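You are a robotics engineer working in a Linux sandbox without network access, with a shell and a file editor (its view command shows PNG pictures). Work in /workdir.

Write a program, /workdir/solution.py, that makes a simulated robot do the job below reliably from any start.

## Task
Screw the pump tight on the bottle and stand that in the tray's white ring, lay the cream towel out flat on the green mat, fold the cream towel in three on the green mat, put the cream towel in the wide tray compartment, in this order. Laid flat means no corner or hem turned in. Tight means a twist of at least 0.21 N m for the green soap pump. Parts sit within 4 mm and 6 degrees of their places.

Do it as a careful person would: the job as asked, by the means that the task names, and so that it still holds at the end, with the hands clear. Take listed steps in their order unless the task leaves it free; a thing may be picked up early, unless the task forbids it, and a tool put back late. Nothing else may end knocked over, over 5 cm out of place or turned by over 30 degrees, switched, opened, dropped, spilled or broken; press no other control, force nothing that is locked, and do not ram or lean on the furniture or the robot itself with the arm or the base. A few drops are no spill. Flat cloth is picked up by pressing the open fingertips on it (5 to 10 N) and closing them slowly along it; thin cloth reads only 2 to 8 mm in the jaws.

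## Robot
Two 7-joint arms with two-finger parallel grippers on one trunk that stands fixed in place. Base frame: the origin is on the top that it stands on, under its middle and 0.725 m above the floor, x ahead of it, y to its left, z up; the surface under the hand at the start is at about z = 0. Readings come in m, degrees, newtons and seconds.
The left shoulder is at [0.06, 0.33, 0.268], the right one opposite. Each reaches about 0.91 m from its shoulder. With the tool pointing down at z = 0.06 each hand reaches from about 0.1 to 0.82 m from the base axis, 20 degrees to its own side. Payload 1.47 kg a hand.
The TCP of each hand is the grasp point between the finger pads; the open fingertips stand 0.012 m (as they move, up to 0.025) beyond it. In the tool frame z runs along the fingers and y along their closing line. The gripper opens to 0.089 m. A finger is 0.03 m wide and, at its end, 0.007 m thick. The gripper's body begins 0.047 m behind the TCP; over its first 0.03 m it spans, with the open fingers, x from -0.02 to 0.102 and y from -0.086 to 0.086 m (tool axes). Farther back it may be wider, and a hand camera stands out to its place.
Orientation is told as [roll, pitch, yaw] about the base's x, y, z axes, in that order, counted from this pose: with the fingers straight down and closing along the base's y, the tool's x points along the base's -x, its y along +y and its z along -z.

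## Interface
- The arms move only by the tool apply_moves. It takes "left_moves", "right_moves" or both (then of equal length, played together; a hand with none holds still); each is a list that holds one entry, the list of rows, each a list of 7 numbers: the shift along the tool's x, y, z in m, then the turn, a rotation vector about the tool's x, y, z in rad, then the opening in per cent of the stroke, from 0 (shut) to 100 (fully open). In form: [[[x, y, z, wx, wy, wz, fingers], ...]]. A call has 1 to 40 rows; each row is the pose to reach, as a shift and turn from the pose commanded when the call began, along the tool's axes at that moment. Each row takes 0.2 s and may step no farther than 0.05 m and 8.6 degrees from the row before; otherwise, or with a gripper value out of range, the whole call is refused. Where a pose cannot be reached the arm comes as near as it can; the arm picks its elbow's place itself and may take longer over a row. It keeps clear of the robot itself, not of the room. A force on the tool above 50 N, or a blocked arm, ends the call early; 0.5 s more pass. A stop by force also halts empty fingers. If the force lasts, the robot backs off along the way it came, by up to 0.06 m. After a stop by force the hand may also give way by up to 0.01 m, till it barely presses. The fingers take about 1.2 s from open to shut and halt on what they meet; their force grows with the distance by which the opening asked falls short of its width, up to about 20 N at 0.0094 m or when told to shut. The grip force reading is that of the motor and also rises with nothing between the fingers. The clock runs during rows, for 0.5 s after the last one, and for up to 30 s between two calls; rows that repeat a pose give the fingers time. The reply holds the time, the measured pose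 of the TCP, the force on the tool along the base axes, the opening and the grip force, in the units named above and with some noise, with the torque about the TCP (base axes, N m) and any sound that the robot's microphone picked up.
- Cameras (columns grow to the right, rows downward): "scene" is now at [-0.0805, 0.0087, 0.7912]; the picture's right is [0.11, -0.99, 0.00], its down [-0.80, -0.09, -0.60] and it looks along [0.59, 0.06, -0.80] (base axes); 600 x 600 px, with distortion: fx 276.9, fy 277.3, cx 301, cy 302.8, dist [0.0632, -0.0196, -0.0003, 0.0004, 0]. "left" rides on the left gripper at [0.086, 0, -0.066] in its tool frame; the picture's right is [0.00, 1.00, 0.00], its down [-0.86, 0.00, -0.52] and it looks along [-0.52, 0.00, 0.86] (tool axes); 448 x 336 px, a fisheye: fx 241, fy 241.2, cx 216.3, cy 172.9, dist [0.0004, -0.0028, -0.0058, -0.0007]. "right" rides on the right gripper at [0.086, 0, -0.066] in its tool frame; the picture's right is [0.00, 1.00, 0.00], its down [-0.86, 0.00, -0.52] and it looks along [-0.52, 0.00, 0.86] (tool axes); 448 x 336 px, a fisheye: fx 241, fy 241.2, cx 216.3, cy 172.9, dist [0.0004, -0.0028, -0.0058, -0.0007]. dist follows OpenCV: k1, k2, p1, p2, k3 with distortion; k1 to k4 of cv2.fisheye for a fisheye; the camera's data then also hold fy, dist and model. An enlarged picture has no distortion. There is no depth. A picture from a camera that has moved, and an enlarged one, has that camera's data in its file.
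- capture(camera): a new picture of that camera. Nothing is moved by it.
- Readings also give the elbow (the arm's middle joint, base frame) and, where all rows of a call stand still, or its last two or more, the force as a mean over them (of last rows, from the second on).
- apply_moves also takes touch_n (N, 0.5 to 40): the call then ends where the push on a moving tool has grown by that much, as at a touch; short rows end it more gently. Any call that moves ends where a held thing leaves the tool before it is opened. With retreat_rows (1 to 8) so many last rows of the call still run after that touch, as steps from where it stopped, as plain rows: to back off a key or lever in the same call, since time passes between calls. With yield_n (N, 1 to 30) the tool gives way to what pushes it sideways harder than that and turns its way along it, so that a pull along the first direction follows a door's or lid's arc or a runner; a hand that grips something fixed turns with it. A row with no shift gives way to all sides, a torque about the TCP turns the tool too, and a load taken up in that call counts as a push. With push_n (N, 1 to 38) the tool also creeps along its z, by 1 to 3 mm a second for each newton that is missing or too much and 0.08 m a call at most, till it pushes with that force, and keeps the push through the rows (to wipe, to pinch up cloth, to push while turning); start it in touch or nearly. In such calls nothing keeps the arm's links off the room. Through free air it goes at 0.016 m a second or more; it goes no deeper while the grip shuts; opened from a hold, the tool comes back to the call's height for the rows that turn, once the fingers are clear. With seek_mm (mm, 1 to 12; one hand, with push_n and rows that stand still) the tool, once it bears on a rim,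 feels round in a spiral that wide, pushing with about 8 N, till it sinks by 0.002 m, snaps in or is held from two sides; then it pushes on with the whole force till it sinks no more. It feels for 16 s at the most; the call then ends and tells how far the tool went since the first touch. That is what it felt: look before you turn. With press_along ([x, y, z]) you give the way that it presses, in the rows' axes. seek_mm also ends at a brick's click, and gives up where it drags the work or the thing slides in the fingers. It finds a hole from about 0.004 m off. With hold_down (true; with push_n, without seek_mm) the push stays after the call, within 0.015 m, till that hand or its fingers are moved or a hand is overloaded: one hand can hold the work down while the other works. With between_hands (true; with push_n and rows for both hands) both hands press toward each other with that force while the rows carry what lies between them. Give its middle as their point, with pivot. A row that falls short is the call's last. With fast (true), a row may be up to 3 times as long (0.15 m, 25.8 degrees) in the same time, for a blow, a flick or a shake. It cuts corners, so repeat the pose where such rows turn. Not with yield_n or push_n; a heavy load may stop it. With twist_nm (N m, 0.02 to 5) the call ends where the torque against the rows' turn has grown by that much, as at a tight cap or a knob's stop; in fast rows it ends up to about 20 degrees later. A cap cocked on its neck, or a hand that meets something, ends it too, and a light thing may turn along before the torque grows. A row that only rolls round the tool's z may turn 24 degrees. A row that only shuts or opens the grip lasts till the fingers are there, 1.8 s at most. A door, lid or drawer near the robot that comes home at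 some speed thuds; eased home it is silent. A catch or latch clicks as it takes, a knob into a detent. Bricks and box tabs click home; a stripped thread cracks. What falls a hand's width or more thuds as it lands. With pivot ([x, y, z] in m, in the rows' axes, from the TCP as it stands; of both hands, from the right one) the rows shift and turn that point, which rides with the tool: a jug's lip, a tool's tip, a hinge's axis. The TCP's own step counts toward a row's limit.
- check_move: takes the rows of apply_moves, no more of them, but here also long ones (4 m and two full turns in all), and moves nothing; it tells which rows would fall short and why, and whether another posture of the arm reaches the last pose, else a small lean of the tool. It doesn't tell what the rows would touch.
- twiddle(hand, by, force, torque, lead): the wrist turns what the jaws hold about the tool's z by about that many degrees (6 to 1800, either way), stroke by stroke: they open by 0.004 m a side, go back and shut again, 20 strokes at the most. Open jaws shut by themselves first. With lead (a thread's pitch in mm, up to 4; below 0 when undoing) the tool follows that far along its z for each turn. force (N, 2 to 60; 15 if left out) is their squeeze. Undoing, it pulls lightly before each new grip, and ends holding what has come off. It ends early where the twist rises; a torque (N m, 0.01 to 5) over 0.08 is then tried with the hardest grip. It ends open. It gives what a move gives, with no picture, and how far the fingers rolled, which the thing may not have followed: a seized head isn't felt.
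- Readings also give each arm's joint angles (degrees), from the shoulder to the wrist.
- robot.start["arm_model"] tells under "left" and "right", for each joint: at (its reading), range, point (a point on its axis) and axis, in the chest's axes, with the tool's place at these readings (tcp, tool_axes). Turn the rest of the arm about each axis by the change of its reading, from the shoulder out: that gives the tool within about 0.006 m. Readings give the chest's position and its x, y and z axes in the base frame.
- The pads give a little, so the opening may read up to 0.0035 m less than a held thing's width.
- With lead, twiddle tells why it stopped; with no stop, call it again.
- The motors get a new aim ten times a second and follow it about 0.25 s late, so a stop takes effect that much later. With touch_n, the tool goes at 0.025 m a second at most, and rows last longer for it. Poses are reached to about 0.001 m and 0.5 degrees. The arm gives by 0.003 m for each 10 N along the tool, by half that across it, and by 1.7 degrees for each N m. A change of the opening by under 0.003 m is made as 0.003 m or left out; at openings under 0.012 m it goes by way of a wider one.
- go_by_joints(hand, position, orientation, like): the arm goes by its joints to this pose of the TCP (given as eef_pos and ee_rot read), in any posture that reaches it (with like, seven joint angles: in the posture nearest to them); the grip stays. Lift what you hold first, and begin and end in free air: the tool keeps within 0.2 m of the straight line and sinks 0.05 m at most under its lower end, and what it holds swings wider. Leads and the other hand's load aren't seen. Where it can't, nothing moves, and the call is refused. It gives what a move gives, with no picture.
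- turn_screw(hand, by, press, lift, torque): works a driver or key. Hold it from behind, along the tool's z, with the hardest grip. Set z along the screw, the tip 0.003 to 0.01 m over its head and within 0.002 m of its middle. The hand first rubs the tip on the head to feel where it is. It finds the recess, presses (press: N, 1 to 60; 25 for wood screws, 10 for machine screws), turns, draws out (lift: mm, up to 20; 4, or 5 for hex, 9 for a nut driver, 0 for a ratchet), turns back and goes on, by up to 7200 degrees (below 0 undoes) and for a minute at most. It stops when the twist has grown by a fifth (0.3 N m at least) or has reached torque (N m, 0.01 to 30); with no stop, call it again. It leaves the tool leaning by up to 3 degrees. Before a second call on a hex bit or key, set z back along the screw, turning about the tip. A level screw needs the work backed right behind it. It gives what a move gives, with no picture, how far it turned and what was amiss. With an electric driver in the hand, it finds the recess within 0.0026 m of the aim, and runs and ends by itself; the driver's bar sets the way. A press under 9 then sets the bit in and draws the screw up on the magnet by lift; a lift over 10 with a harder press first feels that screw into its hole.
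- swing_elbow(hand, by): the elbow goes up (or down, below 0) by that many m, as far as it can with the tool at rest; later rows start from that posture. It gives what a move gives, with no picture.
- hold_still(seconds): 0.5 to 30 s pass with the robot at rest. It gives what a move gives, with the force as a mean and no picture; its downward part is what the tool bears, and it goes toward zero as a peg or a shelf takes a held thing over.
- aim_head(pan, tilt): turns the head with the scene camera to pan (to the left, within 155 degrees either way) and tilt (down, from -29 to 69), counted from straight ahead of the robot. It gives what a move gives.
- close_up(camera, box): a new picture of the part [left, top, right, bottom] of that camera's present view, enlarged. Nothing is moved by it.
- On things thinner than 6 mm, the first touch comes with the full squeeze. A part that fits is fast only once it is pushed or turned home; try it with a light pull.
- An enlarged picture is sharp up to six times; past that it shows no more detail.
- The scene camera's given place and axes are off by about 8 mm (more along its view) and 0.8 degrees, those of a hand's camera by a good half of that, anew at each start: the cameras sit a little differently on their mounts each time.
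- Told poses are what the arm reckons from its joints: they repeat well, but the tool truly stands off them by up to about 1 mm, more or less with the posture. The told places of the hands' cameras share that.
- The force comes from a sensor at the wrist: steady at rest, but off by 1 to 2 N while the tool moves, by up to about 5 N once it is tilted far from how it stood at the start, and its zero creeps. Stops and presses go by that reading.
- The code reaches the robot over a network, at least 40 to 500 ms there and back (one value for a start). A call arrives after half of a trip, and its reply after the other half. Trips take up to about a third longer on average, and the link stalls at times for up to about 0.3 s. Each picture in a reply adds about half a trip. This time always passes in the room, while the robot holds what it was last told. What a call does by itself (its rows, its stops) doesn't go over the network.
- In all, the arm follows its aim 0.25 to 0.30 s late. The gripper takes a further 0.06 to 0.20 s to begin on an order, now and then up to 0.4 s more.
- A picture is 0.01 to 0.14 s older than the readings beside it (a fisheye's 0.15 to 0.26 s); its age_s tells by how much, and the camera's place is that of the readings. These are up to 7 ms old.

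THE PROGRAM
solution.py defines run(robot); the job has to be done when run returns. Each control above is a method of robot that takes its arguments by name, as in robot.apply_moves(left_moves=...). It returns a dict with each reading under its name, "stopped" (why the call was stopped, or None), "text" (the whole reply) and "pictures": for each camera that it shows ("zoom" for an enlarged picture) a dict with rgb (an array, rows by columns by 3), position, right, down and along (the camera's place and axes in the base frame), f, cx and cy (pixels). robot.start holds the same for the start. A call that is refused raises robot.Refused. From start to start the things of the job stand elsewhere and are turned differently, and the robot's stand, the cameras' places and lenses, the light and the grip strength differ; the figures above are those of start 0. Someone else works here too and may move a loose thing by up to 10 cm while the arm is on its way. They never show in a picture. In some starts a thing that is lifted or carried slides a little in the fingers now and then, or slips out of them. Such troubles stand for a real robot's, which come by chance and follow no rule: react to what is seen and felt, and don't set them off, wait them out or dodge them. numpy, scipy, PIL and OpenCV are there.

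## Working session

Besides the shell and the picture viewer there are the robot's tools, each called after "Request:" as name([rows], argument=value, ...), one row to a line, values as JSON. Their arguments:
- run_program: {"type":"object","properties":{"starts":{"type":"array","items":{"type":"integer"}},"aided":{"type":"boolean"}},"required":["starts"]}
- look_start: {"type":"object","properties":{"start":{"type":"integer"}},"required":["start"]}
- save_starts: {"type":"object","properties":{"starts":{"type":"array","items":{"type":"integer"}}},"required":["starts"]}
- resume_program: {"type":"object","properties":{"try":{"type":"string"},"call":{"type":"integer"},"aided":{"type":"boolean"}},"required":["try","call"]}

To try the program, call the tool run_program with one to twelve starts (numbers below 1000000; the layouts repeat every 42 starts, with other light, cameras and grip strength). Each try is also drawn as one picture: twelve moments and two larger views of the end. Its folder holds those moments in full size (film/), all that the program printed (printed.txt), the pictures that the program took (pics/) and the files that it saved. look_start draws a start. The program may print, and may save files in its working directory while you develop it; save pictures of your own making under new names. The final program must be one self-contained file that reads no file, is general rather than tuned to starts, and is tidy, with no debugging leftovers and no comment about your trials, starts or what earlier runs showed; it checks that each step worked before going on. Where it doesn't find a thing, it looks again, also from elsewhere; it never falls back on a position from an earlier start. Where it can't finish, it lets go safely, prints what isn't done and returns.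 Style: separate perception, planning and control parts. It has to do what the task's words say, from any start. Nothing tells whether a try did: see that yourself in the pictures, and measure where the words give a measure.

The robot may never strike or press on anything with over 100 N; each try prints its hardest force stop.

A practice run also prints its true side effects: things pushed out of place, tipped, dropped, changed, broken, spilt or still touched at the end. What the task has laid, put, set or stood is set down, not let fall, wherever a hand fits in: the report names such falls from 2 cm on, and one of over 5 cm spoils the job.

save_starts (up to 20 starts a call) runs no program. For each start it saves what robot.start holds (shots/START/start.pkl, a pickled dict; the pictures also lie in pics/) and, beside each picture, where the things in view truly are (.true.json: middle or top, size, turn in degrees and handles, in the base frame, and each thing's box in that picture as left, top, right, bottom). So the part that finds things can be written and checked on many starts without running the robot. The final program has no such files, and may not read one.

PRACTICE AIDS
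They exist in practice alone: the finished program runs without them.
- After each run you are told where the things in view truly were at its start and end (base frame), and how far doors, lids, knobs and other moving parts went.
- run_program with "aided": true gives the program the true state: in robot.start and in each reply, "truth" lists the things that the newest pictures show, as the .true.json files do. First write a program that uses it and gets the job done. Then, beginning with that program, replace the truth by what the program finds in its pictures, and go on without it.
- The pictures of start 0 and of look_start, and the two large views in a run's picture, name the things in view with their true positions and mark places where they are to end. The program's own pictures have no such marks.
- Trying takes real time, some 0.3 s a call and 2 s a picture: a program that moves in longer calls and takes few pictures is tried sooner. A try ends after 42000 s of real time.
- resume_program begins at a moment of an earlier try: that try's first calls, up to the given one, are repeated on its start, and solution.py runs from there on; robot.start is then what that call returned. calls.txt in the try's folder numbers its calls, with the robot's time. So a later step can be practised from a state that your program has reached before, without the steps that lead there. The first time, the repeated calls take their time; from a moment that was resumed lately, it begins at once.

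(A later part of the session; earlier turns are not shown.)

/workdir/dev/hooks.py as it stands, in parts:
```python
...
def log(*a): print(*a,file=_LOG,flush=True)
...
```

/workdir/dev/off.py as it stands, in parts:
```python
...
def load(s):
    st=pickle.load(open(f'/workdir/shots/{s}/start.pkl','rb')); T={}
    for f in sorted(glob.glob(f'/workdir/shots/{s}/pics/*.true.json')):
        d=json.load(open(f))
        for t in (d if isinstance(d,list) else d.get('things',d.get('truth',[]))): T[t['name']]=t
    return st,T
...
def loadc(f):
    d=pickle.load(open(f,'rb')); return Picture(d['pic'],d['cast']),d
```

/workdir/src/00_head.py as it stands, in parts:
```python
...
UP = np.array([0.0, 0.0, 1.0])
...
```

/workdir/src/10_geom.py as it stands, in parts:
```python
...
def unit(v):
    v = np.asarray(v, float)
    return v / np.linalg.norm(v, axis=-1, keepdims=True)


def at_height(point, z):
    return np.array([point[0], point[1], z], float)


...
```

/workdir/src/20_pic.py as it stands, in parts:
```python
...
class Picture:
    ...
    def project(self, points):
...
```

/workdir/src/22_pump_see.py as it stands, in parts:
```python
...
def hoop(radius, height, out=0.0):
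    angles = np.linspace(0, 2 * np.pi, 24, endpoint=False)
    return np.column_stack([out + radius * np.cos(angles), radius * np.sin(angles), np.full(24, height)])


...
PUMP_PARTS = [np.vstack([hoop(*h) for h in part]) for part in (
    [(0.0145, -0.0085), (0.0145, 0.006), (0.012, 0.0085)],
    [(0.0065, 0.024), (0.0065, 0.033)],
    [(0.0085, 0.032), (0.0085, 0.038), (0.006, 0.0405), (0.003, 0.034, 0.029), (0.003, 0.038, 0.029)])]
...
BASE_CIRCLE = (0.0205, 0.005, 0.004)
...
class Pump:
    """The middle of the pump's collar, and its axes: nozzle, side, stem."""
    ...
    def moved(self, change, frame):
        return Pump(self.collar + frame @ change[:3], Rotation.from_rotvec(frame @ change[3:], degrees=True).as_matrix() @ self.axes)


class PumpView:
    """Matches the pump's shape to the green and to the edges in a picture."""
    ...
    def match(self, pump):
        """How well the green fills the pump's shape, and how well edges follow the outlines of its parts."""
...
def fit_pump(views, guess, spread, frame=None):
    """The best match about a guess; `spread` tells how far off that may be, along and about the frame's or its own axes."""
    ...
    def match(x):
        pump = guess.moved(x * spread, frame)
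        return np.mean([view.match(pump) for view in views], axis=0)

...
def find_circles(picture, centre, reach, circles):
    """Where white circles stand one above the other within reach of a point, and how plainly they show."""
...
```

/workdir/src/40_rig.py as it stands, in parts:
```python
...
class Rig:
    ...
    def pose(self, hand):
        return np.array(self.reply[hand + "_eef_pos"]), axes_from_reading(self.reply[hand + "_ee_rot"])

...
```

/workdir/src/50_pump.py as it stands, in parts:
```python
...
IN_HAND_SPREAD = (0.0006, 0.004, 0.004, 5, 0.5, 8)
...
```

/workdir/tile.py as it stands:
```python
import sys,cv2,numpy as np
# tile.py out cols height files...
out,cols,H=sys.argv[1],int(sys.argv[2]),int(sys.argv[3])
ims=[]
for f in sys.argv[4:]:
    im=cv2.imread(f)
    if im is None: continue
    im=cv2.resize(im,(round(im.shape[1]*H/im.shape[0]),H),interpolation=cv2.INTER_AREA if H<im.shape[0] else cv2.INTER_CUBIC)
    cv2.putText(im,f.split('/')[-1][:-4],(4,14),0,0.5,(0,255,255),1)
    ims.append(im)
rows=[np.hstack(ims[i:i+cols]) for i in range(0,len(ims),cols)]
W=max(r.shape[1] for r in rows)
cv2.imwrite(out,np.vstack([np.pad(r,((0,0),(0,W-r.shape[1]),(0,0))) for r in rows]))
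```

View /workdir/v/a.png

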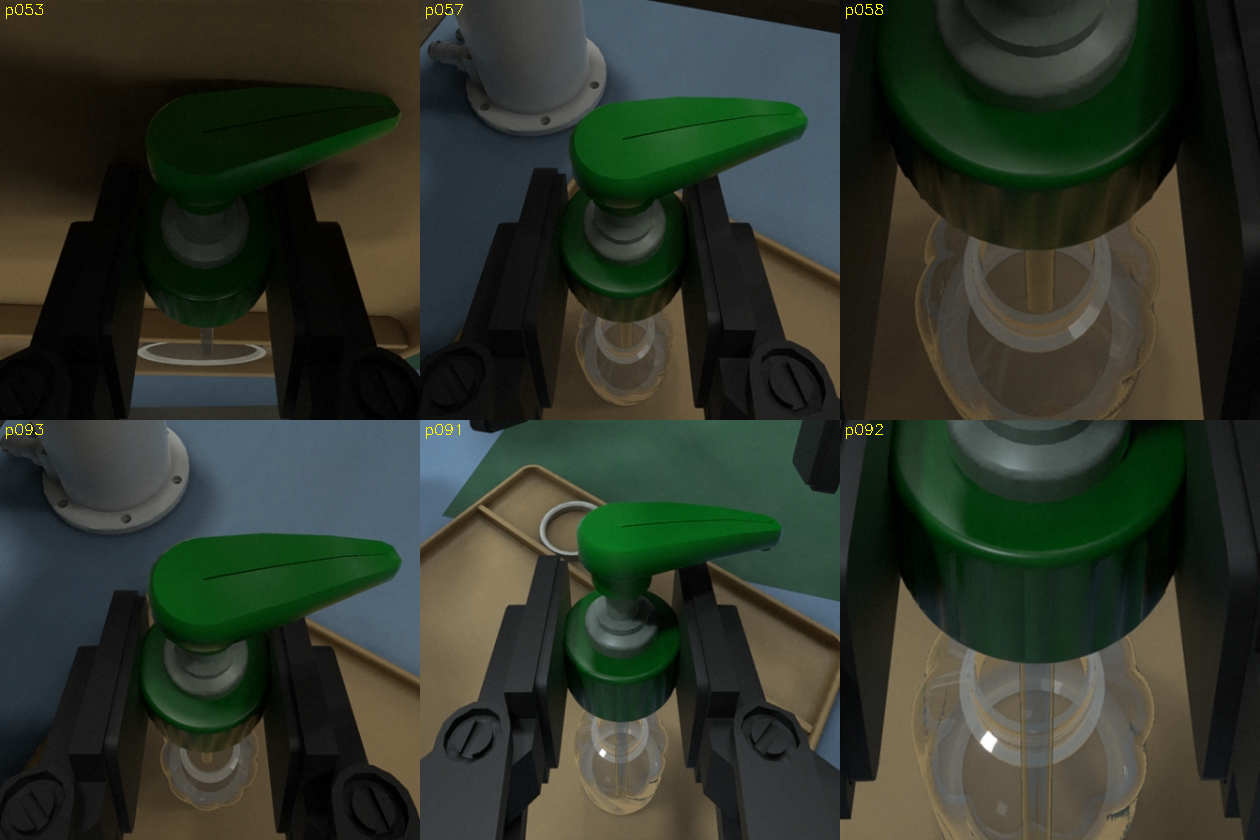

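```bash
cd /workdir; python3 tile.py v/a.png 4 330 runs/018_start52/p073.png runs/018_start52/p074.png runs/018_start52/p179.png runs/018_start52/p078.png runs/018_start63/p075.png runs/018_start63/p085.png runs/018_start63/p088.png runs/018_start11/p060.png; grep -n "^#17[4-9] " runs/018_start52/log.txt | cut -c1-200; grep -n "^#7[0-7] " runs/018_start29/log.txt | cut -c1-200;  grep -n "^#9[1-9] " runs/018_start52/log.txt | cut -c1-200
```

```text
294:#174 close_up {'camera': 'right', 'box': [179, 75, 255, 151]}
299:#175 go_by  t=295.5/1063 l p=[0.3615,0.3303,0.399] r=[0.2,-0.1,65.2] F=[0.2,-0.1,0.0] T=[0.01,0.03,0.01] g=0.0288/23.6
300:#176 go_by_joints REFUSED it found no way there; nothing moved
301:#177 go_by  t=298.8/1079 l p=[0.5623,0.0611,0.2612] r=[1.5,73.5,121.4] F=[0.0,0.5,-0.5] T=[-0.07,-0.02,-0.03] g=0.0323/23.3
302:#178 apply  t=300.4/1086 l p=[0.5696,0.0489,0.2118] r=[-0.1,73.6,119.8] F=[0.0,0.2,-0.3] T=[-0.04,-0.01,-0.01] g=0.0323/24.0
304:#179 close_up {'camera': 'left', 'box': [124, 133, 309, 318]}
123:#70 apply  t=113.0/440 l p=[0.3772,-0.3651,0.1834] r=[-83.4,-90.0,-6.4] F=[2.4,-1.1,-0.1] T=[0.03,0.13,-0.04] g=0.0034/25.3
124:#71 apply  t=114.8/450 l p=[0.375,-0.2686,0.1847] r=[-77.9,-89.9,-12.2] F=[-0.1,-0.2,-0.2] T=[0.02,0.08,-0.04] g=0.0889/0.0
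127:#72 go_by  t=117.3/465 r p=[0.3211,-0.4448,0.1999] r=[-0.1,-18.5,4.2] F=[0.2,0.2,0.2] T=[-0.05,0.03,-0.02] g=0.0289/28.3
128:#73 apply  t=119.0/475 r p=[0.3209,-0.4433,0.0823] r=[0.0,-18.4,4.9] F=[-0.1,0.1,-0.1] T=[-0.02,-0.01,0.0] g=0.0289/28.2
129:#74 apply  t=121.5/486 l p=[0.375,-0.2695,0.1846] r=[-86.9,-90.0,-3.2] F=[-0.2,0.0,-0.1] T=[0.02,0.09,-0.01] g=0.0885/0.0
130:#75 apply  t=123.0/492 l p=[0.3751,-0.2094,0.22] r=[-75.3,-89.8,-14.9] F=[-0.1,-0.3,0.2] T=[0.05,0.09,-0.03] g=0.0885/0.0
131:#76 apply {'touch_n': 3} t=126.3/508 r p=[0.321,-0.4434,0.0342] r=[0.1,-17.6,4.9] F=[1.7,-0.1,1.3] T=[-0.06,0.0,0.01] g=0.0289/28.1
133:#77 apply  t=128.8/519 r p=[0.321,-0.4435,0.0354] r=[0.2,-18.0,4.9] F=[0.0,-0.1,0.3] T=[0.01,0.01,-0.01] g=0.0889/0.1
145:#91 close_up {'camera': 'right', 'box': [179, 75, 255, 151]}
152:#92 apply {'touch_n': 3} t=171.0/678 l p=[0.4951,0.3316,0.0858] r=[-2.1,70.9,177.9] F=[0.1,0.7,0.7] T=[0.0,-0.06,-0.05] g=0.0288/23.8
154:#93 apply  t=173.1/685 l p=[0.495,0.3314,0.0855] r=[-2.2,70.9,177.8] F=[0.0,0.4,-0.2] T=[-0.03,-0.02,-0.05] g=0.0889/0.0
155:#94 apply  t=175.6/692 l p=[0.4382,0.3288,0.1337] r=[-1.7,71.0,178.8] F=[-0.1,0.4,-0.5] T=[-0.03,-0.08,-0.06] g=0.0889/0.1
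157:#95 apply  t=178.0/698 r p=[0.6088,0.0255,0.2391] r=[-0.2,2.1,-0.4] F=[0.8,-0.5,0.7] T=[0.06,0.11,0.01] g=0.0889/0.2
161:#96 go_by  t=181.7/707 r p=[0.4957,-0.3296,0.7406] r=[-0.8,72.3,179.2] F=[0.5,0.1,0.7] T=[-0.01,0.12,-0.03] g=0.0889/0.0
162:#97 go_by  t=185.7/719 l p=[0.4616,0.032,0.2724] r=[0.2,17.1,-149.8] F=[0.1,-0.1,0.0] T=[0.01,0.0,0.0] g=0.0889/0.0
163:#98 apply  t=186.6/721 l p=[0.4618,0.0321,0.2719] r=[0.1,17.1,-149.7] F=[0.0,0.1,0.0] T=[-0.03,0.0,0.0] g=0.0889/0.1
164:#99 close_up {'camera': 'left', 'box': [93, 0, 340, 247]}
```

View /workdir/v/a.png

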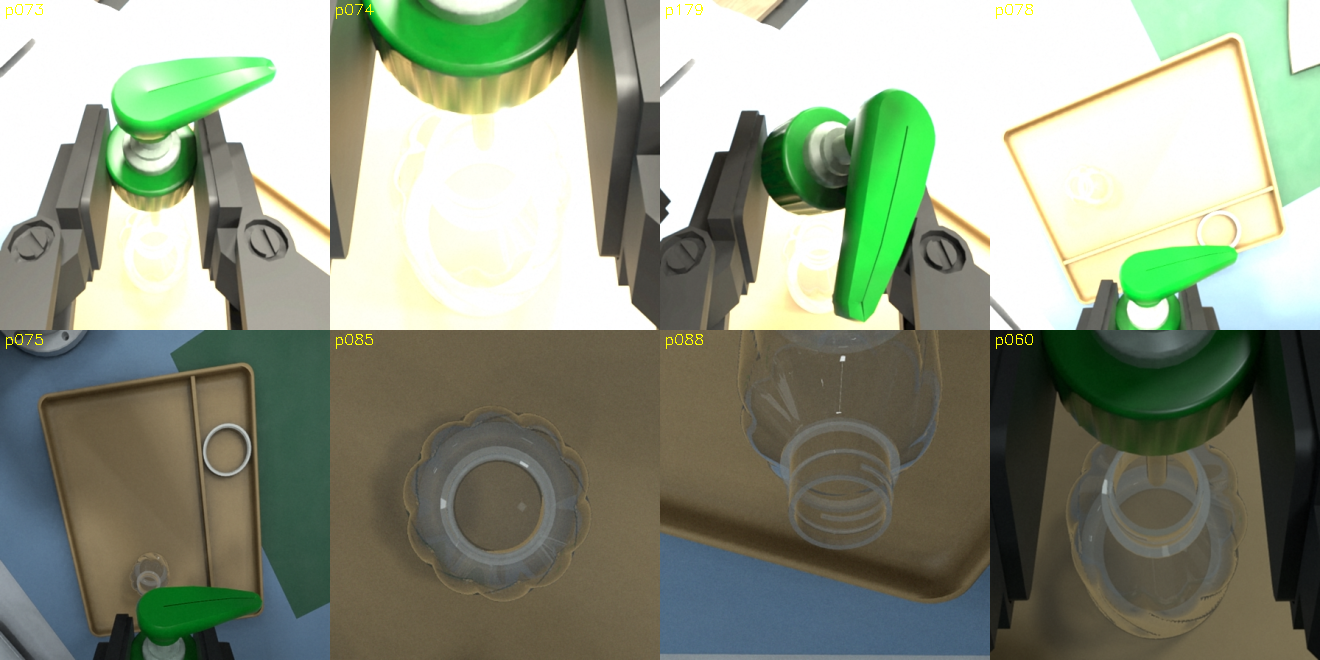

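```bash
cd /workdir; cat src/20_pic.py; python3 - <<'E'
import cv2,glob,numpy as np
for cam in('left','right','scene'):
    out=[]
    for s in range(60):
        im=cv2.imread(f'shots/{s}/pics/000_{cam}.png')
        if im is None: continue
        out.append((round(float((im.min(-1)>245).mean()),2),int(np.median(im)),s))
    print(cam,sorted(out)[-10:],sorted(out,key=lambda t:t[1])[:4])
E
grep -n "close_up\|capture" runs/018_start52/log.txt | head -30 | cut -c1-60 | tr '\n' ' '
```

```text
# ---------------------------------------------------------------- perception: pictures

# Hues of the surfaces under neutral light, as log(red / green) and log(blue / green).
MAT, TABLE, TRAY, TOWEL, WHITE, PUMP, OTHER_HUE = range(7)
HUES = np.array([(-0.42, -0.22), (-0.20, 0.16), (0.155, -0.345), (0.03, -0.125), (0.0, 0.01), (-1.0, -0.9)])


def hue_of(rgb):
    level = np.log(np.asarray(rgb, np.float32) + 3.0)
    return np.stack([level[..., 0] - level[..., 1], level[..., 2] - level[..., 1]], -1)


def colour_cast(pictures):
    """The shift of hue that the light and a camera add, judged from the mat, the table and the tray."""
    pixels = np.concatenate([cv2.blur(p.rgb, (5, 5))[::3, ::3].reshape(-1, 3) for p in pictures])
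    hues = hue_of(pixels[pixels.max(-1) > 35])
    counts = np.histogram2d(*hues.T, bins=200, range=[[-1.005, 0.995]] * 2)[0]
    density = np.sqrt(ndimage.gaussian_filter(counts, 2.5))
    shifts = np.stack(np.indices((57, 57)), -1).reshape(-1, 2) * 0.01 - 0.28
    mat, table, tray = (ndimage.map_coordinates(density, ((shifts + HUES[k] + 1) * 100).T, order=1) for k in (MAT, TABLE, TRAY))
    return shifts[np.argmax(np.sqrt(mat * table) + 0.3 * tray)]


class Picture:
    """A picture with its camera."""

    def __init__(self, data, cast=(0.0, 0.0)):
        self.data, self.cast = data, np.asarray(cast, np.float32)
        self.rgb, self.f = data["rgb"], data["f"]
        self.position = np.asarray(data["position"], float)
        self.axes = np.array([data["right"], data["down"], data["along"]], float).T
        self.focal = np.array([data["f"], data.get("fy", data["f"])])
        self.middle = np.array([data["cx"], data["cy"]])
        self.dist, self.fisheye = data.get("dist"), data.get("model") == "fisheye"

    def placed(self, position, axes):
        place = {"position": position, "right": axes[:, 0], "down": axes[:, 1], "along": axes[:, 2]}
        return Picture({**self.data, **place}, self.cast)

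    def carried(self, change, shift):
        """The same camera after a rigid motion."""
        return self.placed(change @ self.position + shift, change @ self.axes)

    def project(self, points):
        x, y, z = np.moveaxis((np.asarray(points, float) - self.position) @ self.axes, -1, 0)
        k = self.dist
        if self.fisheye:
            radius = np.hypot(x, y) + 1e-12
            angle = np.arctan2(radius, z)
            square = np.minimum(angle, 1.3) ** 2
            scale = angle * (1 + square * (k[0] + square * (k[1] + square * (k[2] + square * k[3])))) / radius
            u, v = x * scale, y * scale
        else:
            u, v = x / np.maximum(z, 1e-3), y / np.maximum(z, 1e-3)
            if k is not None:
                square = np.minimum(u * u + v * v, 2.5)
                scale = 1 + square * (k[0] + square * (k[1] + square * k[4]))
                u, v = (u * scale + 2 * k[2] * u * v + k[3] * (square + 2 * u * u),
                        v * scale + 2 * k[3] * u * v + k[2] * (square + 2 * v * v))
        return np.stack([u, v], -1) * self.focal + self.middle

    def sample(self, points, image=None):
        """Values seen at a grid of points; zero where they are out of view."""
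        uv = np.clip(self.project(points), -1e4, 1e4).astype(np.float32)
        image = self.rgb.astype(np.float32) if image is None else image
        return cv2.remap(image, uv[..., 0], uv[..., 1], cv2.INTER_LINEAR)

    def hues(self, colours):
        return hue_of(colours) - self.cast

    def surfaces(self, colours):
        """Which surface each colour belongs to."""
        hues = self.hues(colours)
        distance = np.linalg.norm(hues[..., None, :] - HUES, axis=-1)
        kind = np.where((distance.min(-1) < 0.16) & (colours.max(-1) > 24), distance.argmin(-1), OTHER_HUE)
        return np.where((hues[..., 0] < -0.62) & (hues[..., 1] < -0.55) & (colours[..., 1] > 18), PUMP, kind)


class TopView:
    """A picture laid on a level plane: rows run along x, columns along y."""

    def __init__(self, picture, centre, radius, cell, height=0.0):
        self.picture, self.cell = picture, cell
        ticks = np.arange(-round(radius / cell), round(radius / cell) + 1) * cell
        self.origin = np.array([centre[0] + ticks[0], centre[1] + ticks[0], height])
        self.points = self.place(np.stack(np.indices((len(ticks), len(ticks))), -1))
        self.colours = picture.sample(self.points, cv2.GaussianBlur(picture.rgb.astype(np.float32), (0, 0), 0.8))
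        self.kind = picture.surfaces(self.colours)

    def place(self, cells):
        cells = np.asarray(cells, float)
        return self.origin + np.concatenate([cells * self.cell, 0 * cells[..., :1]], -1)

    def at(self, field, points):
        cells = (np.asarray(points)[..., :2] - self.origin[:2]) / self.cell
        return ndimage.map_coordinates(field, np.moveaxis(cells, -1, 0), order=1)


def behind_balls(eye, points, balls):
    """Which points have one of the balls (x, y, z, radius) between them and the eye."""
    sight, hidden = unit(points - eye).astype(np.float32), np.zeros(points.shape[:-1], bool)
    for ball in balls:
        offset = ball[:3] - eye
        hidden |= sight @ offset.astype(np.float32) > np.sqrt(max(offset @ offset - ball[3] ** 2, 0.0))
    return hidden


left [(0.0, 83, 24), (0.0, 84, 28), (0.0, 85, 13), (0.0, 86, 9), (0.0, 87, 23), (0.0, 93, 38), (0.0, 98, 5), (0.0, 99, 53), (0.0, 107, 36), (0.31, 241, 52)] [(0.0, 55, 48), (0.0, 57, 2), (0.0, 61, 21), (0.0, 61, 37)]
right [(0.0, 92, 53), (0.0, 95, 10), (0.0, 101, 18), (0.0, 102, 35), (0.0, 103, 12), (0.0, 109, 23), (0.0, 110, 3), (0.0, 114, 43), (0.0, 119, 29), (0.0, 135, 5)] [(0.0, 64, 56), (0.0, 65, 33), (0.0, 67, 22), (0.0, 67, 50)]
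scene [(0.0, 93, 43), (0.0, 94, 35), (0.0, 100, 18), (0.0, 102, 5), (0.01, 84, 37), (0.01, 88, 20), (0.01, 88, 31), (0.01, 90, 32), (0.01, 91, 14), (0.02, 89, 30)] [(0.0, 66, 11), (0.0, 70, 50), (0.0, 70, 52), (0.0, 70, 55)]
3:#3 capture {'camera': 'left'} 6:#6 capture {'camera': 'right'} 8:#8 capture {'camera': 'scene'} 11:#11 capture {'camera': 'left'} 14:#14 capture {'camera': 'left'} 17:#17 capture {'camera': 'left'} 21:#21 capture {'camera': 'right'} 24:#24 capture {'camera': 'right'} 27:#27 capture {'camera': 'right'} 34:#31 close_up {'camera': 'left', 'box': [92, 0, 339, 247]} 40:#35 close_up {'camera': 'right', 'box': [93, 0, 340, 247] 48:#39 capture {'camera': 'left'} 52:#43 capture {'camera': 'right'} 53:#44 close_up {'camera': 'right', 'box': [180, 129, 274, 2 66:#48 close_up {'camera': 'left', 'box': [98, 0, 334, 237]} 72:#52 close_up {'camera': 'right', 'box': [99, 0, 336, 237] 77:#55 close_up {'camera': 'right', 'box': [179, 75, 255, 15 82:#58 close_up {'camera': 'right', 'box': [179, 75, 255, 15 92:#63 close_up {'camera': 'left', 'box': [165, 39, 273, 146 96:#65 close_up {'camera': 'left', 'box': [143, 81, 285, 223 102:#69 close_up {'camera': 'left', 'box': [125, 136, 307, 3 112:#73 close_up {'camera': 'left', 'box': [124, 135, 313, 3 117:#74 close_up {'camera': 'left', 'box': [179, 244, 253, 3 124:#78 close_up {'camera': 'left', 'box': [98, 0, 335, 236] 129:#81 close_up {'camera': 'left', 'box': [179, 77, 253, 15 135:#85 close_up {'camera': 'right', 'box': [98, 0, 335, 237 140:#88 close_up {'camera': 'right', 'box': [179, 75, 255, 1 145:#91 close_up {'camera': 'right', 'box': [179, 75, 255, 1 164:#99 close_up {'camera': 'left', 'box': [93, 0, 340, 247] 170:#103 close_up {'camera': 'right', 'box': [93, 0, 340, 24 
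```

```bash
cd /workdir; cat > /tmp/n1.py <<'E'
exec(open('/workdir/dev/off.py').read())
import re,os
items=[]
for d in sorted(glob.glob('runs/018_start*')):
    L=open(d+'/log.txt').read().split('\n'); last=None
    for i,l in enumerate(L):
        m=re.match(r'#(\d+) close_up',l)
        if m: last=int(m[1])
        if l.startswith('ENTER find_circles') and '0.018' in l:
            f=f'{d}/c{last:03d}.pkl'
            p,dd=loadc(f); B=dd['truth'].get('ribbed bottle')
            if B is None or B['tilt']>2 or abs(B['centre'][2]-0.051)>0.002: continue
            foot=at_height(B['centre'],0.005); v=foot+UP*0.09-p.position
            ang=np.degrees(np.arccos(-v[2]/np.linalg.norm(v)))
            items.append((f,p,foot,ang,np.linalg.norm(v),unit(v*[1,1,0])))
pickle.dump([(f,foot,a,dist,u) for f,p,foot,a,dist,u in items],open('/tmp/necks.pkl','wb'))
print(len(items),np.histogram([i[3] for i in items],[0,3,10,20,28,35,60])[0])
ob=[i for i in items if i[3]>15][::3]
for circ in ([(0.0116,0.0035,0.091)],[(0.0116,0.0035,0.083)],[(0.0116,0.0035,0.078)],[(0.0116,0.0035,0.078),(0.0112,0.002,0.091)],[(0.0116,0.0035,0.076),(0.0112,0.002,0.091)]):
    r=[]
    for f,p,foot,a,dist,u in ob:
        c,s=find_circles(p,foot,0.018,circ); r.append(((c-foot)@u*1000,np.cross(u,c-foot)[2]*1000,s))
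    r=np.array(r); print(circ,'\n',np.round(r[:,0],1),'\n',np.round(r[:,2],2))
E
python3 /tmp/n1.py; grep -h -A1 "check_move" runs/0*/log.txt runs/0*/printed.txt 2>/dev/null | head -8 | cut -c1-400
```

```text
358 [213  25  63  19   4  34]
[(0.0116, 0.0035, 0.091)] 
 [-10.7  -6.   -7.2  -6.1  -7.2  -6.   27.8  26.2 -26.5 -16.4  -9.1   1.2 -12.  -11.5 -11.8 -11.4 -12.1   0.3 -11.8 -11.8 -14.3] 
 [0.   0.23 0.31 0.23 0.33 0.22 0.   0.   0.   0.19 0.16 0.   0.35 0.34 0.35 0.33 0.35 0.   0.35 0.34 0.09]
[(0.0116, 0.0035, 0.083)] 
 [-10.7   2.9  -4.    3.2  -5.7   3.   27.8  26.2 -26.5 -13.7  -6.3   1.2  -4.9  10.8  -4.6  -4.9  -5.1   0.3  -4.6  -5.2  -4.4] 
 [0.   0.48 0.23 0.49 0.26 0.63 0.   0.   0.   0.12 0.18 0.   0.34 0.37 0.35 0.35 0.35 0.   0.36 0.37 0.08]
[(0.0116, 0.0035, 0.078)] 
 [-10.7   4.8  -2.6   5.7  -2.8   4.8  27.8  26.2 -26.5 -14.  -13.3   1.2  15.6  15.9  15.9  15.9  15.8   0.3  16.1  15.6  -2. ] 
 [0.   0.58 0.19 0.51 0.22 0.75 0.   0.   0.   0.17 0.25 0.   0.34 0.35 0.34 0.35 0.35 0.   0.37 0.37 0.08]
[(0.0116, 0.0035, 0.078), (0.0112, 0.002, 0.091)] 
 [-10.7   4.8  -1.6  -0.6  -2.1   4.9  27.8  26.2 -26.5 -13.5  -4.1   1.2   1.4   1.7   1.5   1.5   1.4   0.3   1.5   1.2  -5.3] 
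 [0.   0.37 0.18 0.51 0.23 0.53 0.   0.   0.   0.04 0.11 0.   0.37 0.38 0.38 0.38 0.38 0.   0.4  0.39 0.04]
[(0.0116, 0.0035, 0.076), (0.0112, 0.002, 0.091)] 
 [-10.7   5.7  -1.6   6.3  -7.8   5.7  27.8  26.2 -26.5  -1.1 -12.7   1.2   2.3   2.6   2.4   2.3   2.3   0.3   2.4   2.   -5.2] 
 [0.   0.42 0.25 0.37 0.1  0.65 0.   0.   0.   0.1  0.1  0.   0.61 0.61 0.6  0.6  0.61 0.   0.65 0.63 0.03]
```

```bash
cd /workdir; cat > /tmp/n2.py <<'E'
exec(open('/workdir/dev/off.py').read())
N=pickle.load(open('/tmp/necks.pkl','rb'))
sel=[n for n in N if n[2]>15]
pick=[sel[i] for i in (3,6,9,27,36,60)]
ims=[]
for f,foot,a,dist,u in pick:
    p,d=loadc(f); im=np.clip(p.rgb[:,:,::-1].astype(float)*1.8,0,255).astype(np.uint8).copy()
    for h,c in((0.091,(0,0,255)),(0.075,(0,255,255))):
        for q in p.project(foot+hoop(0.0116,h)): cv2.circle(im,tuple(int(round(v)) for v in q),1,c,-1)
    cv2.putText(im,f'{f[13:]} {a:.0f} {dist:.2f}',(4,14),0,0.5,(255,255,255),1)
    ims.append(cv2.resize(im,(430,430)))
cv2.imwrite('v/a.png',np.vstack([np.hstack(ims[:3]),np.hstack(ims[3:])]))
E
python3 /tmp/n2.py
```

```text
(no output)
```

View /workdir/v/a.png

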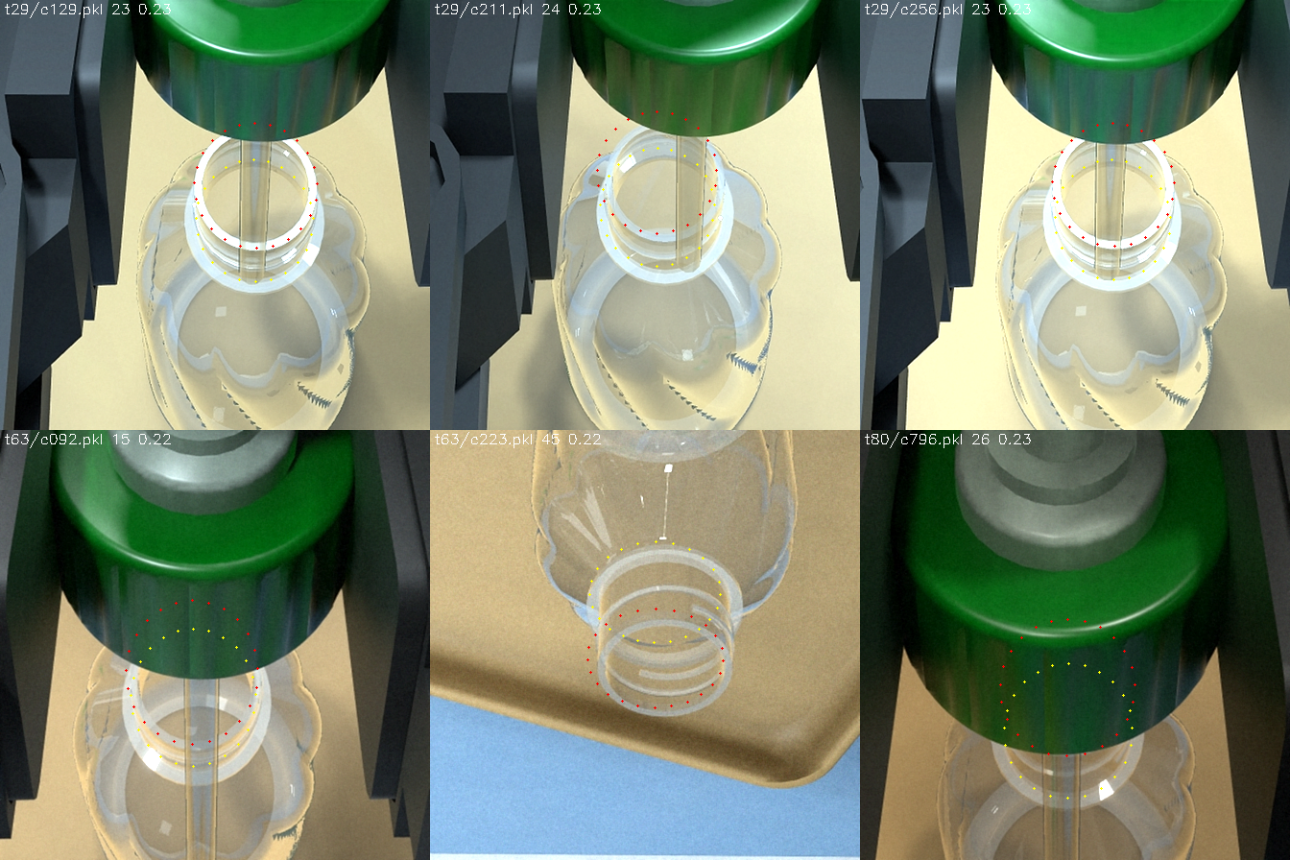

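```bash
cd /workdir; cat > /tmp/n3.py <<'E'
exec(open('/workdir/dev/off.py').read())
N=pickle.load(open('/tmp/necks.pkl','rb'))
import collections
seen=collections.Counter(); sel=[]
for n in N:
    k=(n[0].split('/')[1],int(n[2]>12)+int(n[2]>35)); seen[k]+=1
    if seen[k]<=2: sel.append((loadc(n[0])[0],)+n)
sel.sort(key=lambda n:n[3])
sel=[n for n in sel if np.linalg.norm(n[0].project(n[2]+UP*0.085)-np.array(n[0].rgb.shape[:2])/2)<100]
print([f'{n[1].split("/")[1][9:]}:{n[3]:.0f}' for n in sel])
for circ in ([(0.0116,0.0035,0.091)],[(0.0113,0.002,0.091),(0.0133,0.003,0.073)],[(0.011,0.002,0.091),(0.013,0.003,0.075)],[(0.011,0.0025,0.091),(0.013,0.003,0.074),BASE_CIRCLE]):
    r=[]
    for p,f,foot,a,dist,u in sel:
        c,s=find_circles(p,foot,0.018,circ); r.append(((c-foot)@u*1000 if a>12 else np.linalg.norm(c-foot)*1000,s))
    r=np.array(r); print(circ,'\n',' '.join(f'{v:.1f}' for v in r[:,0]),'\n',' '.join(f'{v:.2f}'[1:] for v in r[:,1]))
E
python3 /tmp/n3.py
```

```text
['63:0', '0:0', '63:0', '80:0', '11:0', '2:1', '0:1', '29:1', '80:1', '43:1', '11:1', '58:1', '29:1', '35:2', '52:2', '52:2', '39:2', '12:2', '58:2', '43:2', '39:2', '12:2', '35:3', '2:12', '63:12', '63:12', '11:13', '58:13', '58:13', '0:13', '11:13', '43:13', '0:13', '2:13', '52:13', '43:14', '35:14', '35:14', '29:14', '52:14', '39:14', '80:23', '29:23', '80:26', '2:29', '63:45']
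[(0.0116, 0.0035, 0.091)] 
 1.7 1.5 2.1 1.0 2.4 2.3 2.1 3.5 1.4 1.6 1.5 2.0 1.7 2.0 1.7 2.1 2.7 0.9 2.2 1.7 1.4 1.4 2.1 1.9 -4.4 -3.8 -3.6 -3.1 -2.8 -1.8 -5.6 -2.4 3.8 -3.8 -4.0 -5.1 -2.5 -1.3 -3.1 -1.0 -1.6 -7.2 -7.2 -14.3 -6.3 -11.8 
 .37 .54 .42 .45 .37 .56 .49 .47 .47 .47 .48 .51 .57 .53 .42 .42 .58 .52 .50 .53 .48 .45 .55 .46 .23 .24 .21 .19 .33 .32 .14 .41 .05 .29 .03 .28 .46 .41 .39 .39 .35 .13 .26 .09 .39 .36
[(0.0113, 0.002, 0.091), (0.0133, 0.003, 0.073)] 
 1.5 1.3 1.1 1.4 1.7 1.3 1.1 2.8 1.0 1.5 2.1 2.1 0.9 2.5 2.4 2.0 1.7 1.5 1.3 1.0 2.0 2.2 3.3 1.1 -9.4 -3.9 -1.2 -0.9 -0.8 -0.3 -7.1 -0.9 0.5 -2.4 -2.1 -0.5 -0.8 1.3 -0.8 0.6 -0.1 -8.1 -0.4 -20.2 2.7 -11.5 
 .70 .91 .72 .81 .70 .06 .88 .86 .80 .86 .83 .89 .08 .93 .84 .84 .83 .84 .86 .85 .84 .80 .85 .50 .01 0.00 .23 .27 .26 .56 0.01 .40 .35 .20 .02 .25 .31 .34 .39 .35 .35 .12 .33 0.04 .45 .22
[(0.011, 0.002, 0.091), (0.013, 0.003, 0.075)] 
 1.6 1.3 1.0 1.0 1.7 1.3 1.3 2.7 1.4 1.3 2.3 2.0 1.1 2.4 2.4 2.0 2.2 1.6 1.1 1.0 2.0 2.0 3.0 1.2 -9.0 -1.9 -1.5 -1.2 -1.1 -0.3 -2.7 -0.4 0.2 -2.5 8.1 -1.7 -0.8 1.0 -2.0 0.0 -0.5 -8.5 -0.9 -2.7 2.7 3.0 
 .55 .73 .59 .66 .57 .89 .70 .72 .69 .72 .70 .79 .89 .77 .68 .70 .75 .68 .73 .72 .66 .64 .69 .63 .03 .33 .25 .26 .31 .64 .22 .43 .43 .28 .00 .37 .43 .42 .39 .41 .47 .09 .44 .06 .85 .64
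[(0.011, 0.0025, 0.091), (0.013, 0.003, 0.074), (0.0205, 0.005, 0.004)] 
 1.3 1.3 0.9 1.5 1.7 1.5 1.2 2.9 1.2 1.5 2.4 2.3 0.9 2.4 2.2 1.9 1.7 1.8 1.1 0.9 2.1 2.2 3.3 1.1 -1.5 -1.6 -1.6 -1.5 -1.1 -0.2 -2.5 -0.6 -0.8 -2.4 -6.6 -1.4 -0.9 0.8 -1.7 0.5 -0.2 -21.5 0.6 -2.4 3.0 3.0 
 .48 .63 .50 .58 .43 .71 .69 .69 .63 .69 .67 .76 .84 .76 .68 .72 .96 .79 .99 .96 .89 .74 .96 .81 .38 .52 .33 .43 .54 .81 .41 .63 .54 .59 .04 .61 .81 .67 .67 .74 .71 .01 .25 .02 .90 .43
```

```bash
cd /workdir; cat > /tmp/h1.py <<'E'
exec(open('/workdir/dev/off.py').read())
import re,time,collections
items=[]
for d in sorted(glob.glob('runs/018_start*')):
    L=open(d+'/log.txt').read().split('\n'); last=None; inside=False; n=0
    for i,l in enumerate(L):
        m=re.match(r'#(\d+) close_up',l)
        if m: last=int(m[1])
        if l.startswith('ENTER check_hold'): inside=True
        if inside and l.startswith('LEAVE fit_pump'):
            inside=False; n+=1
            if n<=5: items.append((f'{d}/c{last:03d}.pkl',l))
pickle.dump(items,open('/tmp/hands.pkl','wb')); print(len(items))
p,d=loadc(items[0][0]); print({k:v for k,v in d['truth'].items() if 'pump' in k})
E
python3 /tmp/h1.py
```

```text
45
{'green soap pump': {'name': 'green soap pump', 'centre': [0.501, -0.17, 0.172], 'size': [0.029, 0.029, 0.094], 'yaw': 30.0, 'tilt': 0, 'foot_top_z': [0.125, 0.219]}, 'green soap pump head': {'name': 'green soap pump head', 'centre': [0.506, -0.167, 0.236], 'handles': [[0.501, -0.17, 0.244]], 'moves': 'slides', 'axis': [0.0, 0.0, -1.0], 'now': -0.0, 'shut_open': [0.0, 0.009]}}
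```

```bash
cd /workdir; cat > /tmp/h2.py <<'E'
exec(open('/workdir/dev/off.py').read())
import time
items=pickle.load(open('/tmp/hands.pkl','rb'))
def truth(d):
    P=d['truth']['green soap pump']; H=d['truth']['green soap pump head']
    s=unit(-np.array(H['axis'])); c=(np.array(P['centre'])+0.034*s+np.array(H['handles'][0])-0.038*s)/2
    n=np.array(H['centre'])-H['handles'][0]; n=unit(n-s*(n@s))
    return Pump(c,np.column_stack([n,np.cross(s,n),s]))
def in_hand(view,guess,closing):
    frame=np.column_stack([closing,np.cross(guess.stem,closing),guess.stem])
    return fit_pump([view],guess,IN_HAND_SPREAD,frame)
if __name__=='__main__':
  rng=np.random.default_rng(0)
  for f,l in items:
    p,d=loadc(f); T=truth(d); pose=d['pose'][d['camera']]; cl=pose[1][:,1]; fw=np.cross(T.stem,cl)
    v=PumpView(p); out=[]
    fr=np.column_stack([cl,fw,T.stem]); t0=time.time()
    for dt in(0,-7,7):
        g=T.moved(np.array([0,rng.normal()*0.0015,rng.normal()*0.0015,dt,0,rng.normal()*3]),fr)
        g=Pump(g.collar-cl*((g.collar-pose[0])@cl),g.axes)
        s=in_hand(v,g,cl); e=(s.collar-T.collar)*1000
        out.append(f'{e@fw:5.1f}{e@T.stem:5.1f}{np.degrees(s.stem@fw):5.1f} m{s.match:.2f} e{v.match(s)[1]:.2f}')
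    print(f[14:-4].ljust(9),f'{np.degrees(np.arcsin(T.stem@pose[1][:,2])):4.0f} |',' | '.join(out),f'{(time.time()-t0)/3:.1f}s')
E
python3 /tmp/h2.py
```

```text
0/c056     -20 |  -0.7  1.9 -0.9 m0.77 e0.24 |  -0.5  1.0 -0.2 m0.76 e0.24 |   2.7  2.4 -7.2 m0.78 e0.25 0.2s
0/c070     -23 |  -2.0  1.3 -0.9 m0.94 e0.28 |  -2.0  1.4 -0.8 m0.94 e0.28 |   0.4  1.4 -4.8 m0.92 e0.28 0.2s
0/c086     -23 |   1.7  1.1 -2.7 m0.90 e0.26 |   2.2  1.8 -4.7 m0.90 e0.27 |   2.2  2.1 -5.1 m0.89 e0.27 0.2s
0/c150     -17 |  -0.5  0.3  0.5 m0.84 e0.26 |  -0.6  0.5  0.4 m0.84 e0.26 |   4.4  0.4 -7.9 m0.84 e0.26 0.2s
0/c166     -17 |  -0.8  1.1 -0.1 m0.90 e0.26 |  -0.5  0.4  0.6 m0.89 e0.26 |   3.5  2.1 -8.9 m0.89 e0.24 0.2s
11/c059    -20 |  -2.0  0.7 -0.3 m0.91 e0.26 |  -2.0  0.6  0.1 m0.90 e0.26 |  -2.2  2.0 -1.8 m0.92 e0.25 0.2s
11/c115    -20 |  -2.4  1.0  0.1 m0.92 e0.27 |  -2.3  0.7  0.6 m0.91 e0.27 |   1.0  1.1 -5.0 m0.90 e0.27 0.2s
11/c172    -20 |  -1.9  0.7 -0.4 m0.89 e0.26 |  -1.8  0.7 -0.4 m0.89 e0.26 |  -1.9  0.9 -0.7 m0.90 e0.26 0.2s
11/c228    -20 |  -1.3  0.8 -0.2 m0.89 e0.26 |  -1.3  0.5  0.0 m0.89 e0.26 |  -1.4  1.2 -0.4 m0.90 e0.26 0.2s
11/c284    -21 |  -1.9  0.5 -0.2 m0.90 e0.25 |  -1.9  0.3 -0.1 m0.90 e0.25 |   1.0  1.6 -6.3 m0.89 e0.25 0.2s
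2/c063     -20 |  -0.8  0.4 -0.2 m0.71 e0.25 |  -0.6 -0.3  0.8 m0.70 e0.25 |   2.9  1.0 -7.6 m0.73 e0.25 0.2s
2/c077     -19 |  -2.3 -0.5  0.0 m0.90 e0.28 |  -2.3 -0.6  0.2 m0.90 e0.28 |  -2.3 -0.4 -0.1 m0.90 e0.28 0.2s
2/c096     -20 |  -2.4 -0.4  0.2 m0.92 e0.28 |  -2.4 -0.5  0.3 m0.92 e0.28 |  -2.4 -0.4  0.2 m0.92 e0.28 0.2s
29/c057    -16 |  -0.9 -1.6  1.0 m0.87 e0.24 |  -1.0 -1.3  1.3 m0.88 e0.24 |  -1.2 -0.9  0.7 m0.88 e0.24 0.2s
29/c067    -16 |   0.0 -2.6  1.6 m0.83 e0.24 |   0.2 -2.9  1.5 m0.83 e0.24 |  -0.1 -2.3  1.1 m0.83 e0.23 0.2s
29/c113     -9 |  -1.1 -0.2 -1.1 m0.91 e0.26 |  -0.9 -0.6 -1.0 m0.91 e0.26 |  -1.1 -0.2 -1.3 m0.91 e0.26 0.2s
29/c128     -9 |  -0.9  0.0 -1.3 m0.86 e0.26 |  -0.8 -0.3 -1.1 m0.86 e0.26 |  -0.9  0.1 -1.6 m0.86 e0.26 0.2s
29/c143     -9 |  -1.8 -0.4 -1.2 m0.91 e0.26 |  -1.9 -0.3 -1.2 m0.91 e0.26 |  -1.9 -0.2 -1.4 m0.91 e0.26 0.3s
35/c057    -15 |  -0.2 -0.6 -0.0 m0.92 e0.29 |  -0.4 -0.4  0.1 m0.93 e0.29 |  -0.4 -0.1 -0.3 m0.93 e0.28 0.2s
35/c077    -15 |  -1.3  2.3 -1.7 m0.92 e0.26 |  -1.3  2.4 -1.5 m0.92 e0.26 |  -1.6  3.0 -2.0 m0.93 e0.26 0.2s
35/c124    -14 |  -0.2 -1.1  0.3 m0.93 e0.31 |  -0.4 -0.9  0.2 m0.93 e0.30 |  -0.4 -0.7 -0.2 m0.93 e0.31 0.2s
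35/c147    -26 |  -0.7 -0.0 -0.0 m0.91 e0.28 |  -0.7 -0.1 -0.0 m0.91 e0.28 |   3.4 -1.0 -5.7 m0.88 e0.27 0.3s
35/c190    -21 |  -0.6 -0.1  0.3 m0.92 e0.30 |  -0.6 -0.2  0.4 m0.91 e0.30 |  -0.5 -0.2  0.3 m0.92 e0.30 0.3s
39/c060    -19 |  -0.8  0.7 -0.4 m0.92 e0.24 |  -0.9  1.0 -0.3 m0.92 e0.24 |  -0.8  0.9 -0.9 m0.92 e0.24 0.2s
39/c083    -19 |  -0.6  1.3 -0.8 m0.91 e0.25 |  -0.6  1.2 -0.5 m0.91 e0.25 |  -0.6  1.6 -1.1 m0.92 e0.25 0.2s
43/c058    -17 |  -1.4 -1.0  0.3 m0.90 e0.25 |  -1.4 -1.2  0.6 m0.89 e0.25 |  -1.6 -0.4 -0.2 m0.90 e0.25 0.2s
43/c098    -18 |  -0.6 -1.1  0.8 m0.91 e0.27 |  -0.6 -1.3  1.0 m0.90 e0.27 |  -0.6 -1.0  0.6 m0.91 e0.27 0.2s
52/c073    -20 |  -1.8  1.1 -0.3 m0.75 e0.23 |  -1.7  0.7  1.1 m0.74 e0.24 |   1.6  1.8 -7.3 m0.77 e0.23 0.2s
52/c156    -18 |  -0.6 -3.1  3.1 m0.79 e0.26 |  -1.3 -1.1  1.7 m0.84 e0.26 |   2.1  1.6 -8.6 m0.87 e0.25 0.2s
52/c179    -26 |  -1.3  0.4 -1.4 m0.87 e0.26 |  -1.3  1.1 -1.4 m0.87 e0.24 |  -1.3  0.4 -1.4 m0.87 e0.26 0.2s
52/c264    -19 |  -2.1 -1.4 -0.1 m0.90 e0.27 |  -2.1 -1.6  0.2 m0.90 e0.27 |  -2.1 -1.4  0.1 m0.90 e0.27 0.2s
52/c273    -19 |  -1.7 -1.0 -0.0 m0.90 e0.27 |  -1.7 -1.2  0.3 m0.90 e0.27 |  -1.7 -1.0  0.0 m0.90 e0.27 0.2s
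58/c057    -16 |  -1.7 -1.1  1.3 m0.84 e0.25 |  -1.9 -0.6  1.5 m0.84 e0.25 |  -1.9 -0.6  1.3 m0.84 e0.25 0.3s
58/c071    -16 |  -1.4 -1.2  0.3 m0.89 e0.25 |  -1.3 -1.3  0.3 m0.89 e0.25 |  -1.4 -1.2  0.4 m0.88 e0.25 0.2s
58/c085    -16 |  -0.4 -1.3  0.2 m0.93 e0.27 |  -0.4 -1.3  0.4 m0.93 e0.27 |  -0.5 -0.9 -0.1 m0.93 e0.27 0.2s
63/c056    -20 |  -1.4  0.2  0.0 m0.90 e0.25 |  -1.4  0.1  0.2 m0.89 e0.24 |   2.1  0.3 -5.8 m0.88 e0.25 0.2s
63/c070    -15 |  -1.3 -0.5 -0.7 m0.87 e0.24 |  -1.1 -1.1 -0.1 m0.86 e0.24 |   2.9 -0.1 -8.2 m0.84 e0.24 0.2s
63/c091     -2 |  -0.3 -1.5 -0.4 m0.88 e0.23 |  -0.1 -2.0 -0.0 m0.87 e0.23 |  -0.3 -1.5 -0.6 m0.88 e0.22 0.2s
63/c113     13 |   0.6 -2.6 -0.6 m0.93 e0.25 |   0.5 -2.6 -0.7 m0.93 e0.25 |   0.5 -2.5 -0.9 m0.93 e0.25 0.2s
63/c169    -17 |  -0.9 -0.9  0.5 m0.89 e0.26 |  -1.0 -0.9  0.6 m0.89 e0.26 |  -1.1 -0.5  0.3 m0.90 e0.26 0.2s
80/c057    -14 |  -1.8  0.4 -0.5 m0.92 e0.24 |  -1.8  0.2 -0.4 m0.92 e0.24 |   2.2  0.8 -8.2 m0.91 e0.24 0.2s
80/c075    -17 |   1.8  1.0 -5.2 m0.91 e0.24 |  -1.4  1.1 -0.8 m0.91 e0.24 |   1.6  1.1 -5.6 m0.92 e0.24 0.2s
80/c093    -18 |  -1.4  1.1 -0.6 m0.91 e0.24 |  -1.3  0.8 -0.7 m0.91 e0.23 |   1.6  1.4 -6.1 m0.92 e0.24 0.2s
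80/c113    -13 |  -1.5  1.0 -1.1 m0.91 e0.23 |  -1.0 -0.4  0.0 m0.88 e0.24 |  -1.6  1.1 -1.2 m0.91 e0.23 0.2s
80/c131    -13 |  -1.3 -0.6  0.5 m0.88 e0.25 |  -1.3 -0.6  0.6 m0.88 e0.25 |  -1.5  0.0  0.4 m0.89 e0.24 0.2s
```

```bash
cd /workdir; cat > /tmp/h3.py <<'E'
exec(open('/tmp/h2.py').read().split("if __name__")[0])
ims=[]
for k in (0,6,18,36,40,23):
    f,l=items[k]; p,d=loadc(f); T=truth(d); pose=d['pose'][d['camera']]; cl=pose[1][:,1]
    g=Pump(T.collar-cl*((T.collar-pose[0])@cl)-np.cross(T.stem,cl)*0.0013,T.axes); s=in_hand(PumpView(p),g,cl)
    im=cv2.resize(np.clip((p.rgb[:,:,::-1]/255.)**0.6*300,0,255).astype(np.uint8),None,fx=2,fy=2,interpolation=cv2.INTER_CUBIC)
    for part in PUMP_PARTS+[np.vstack([hoop(0.0095,0.0085),hoop(0.0095,0.012)]),hoop(0.0145,0.006)]:
        h=cv2.convexHull(np.round(p.project(s.collar+part@s.axes.T)*2+0.5).astype(np.int32)); cv2.polylines(im,[h],True,(0,0,255),1)
    c=(p.project(s.collar+s.stem*0.018)*2).astype(int); im=np.pad(im,((300,300),(300,300),(0,0)))[c[1]:c[1]+600,c[0]+60:c[0]+540]
    ims.append(cv2.resize(im,(420,525)))
cv2.imwrite('v/a.png',np.vstack([np.hstack(ims[:3]),np.hstack(ims[3:])]))
E
python3 /tmp/h3.py
```

```text
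(no output)
```

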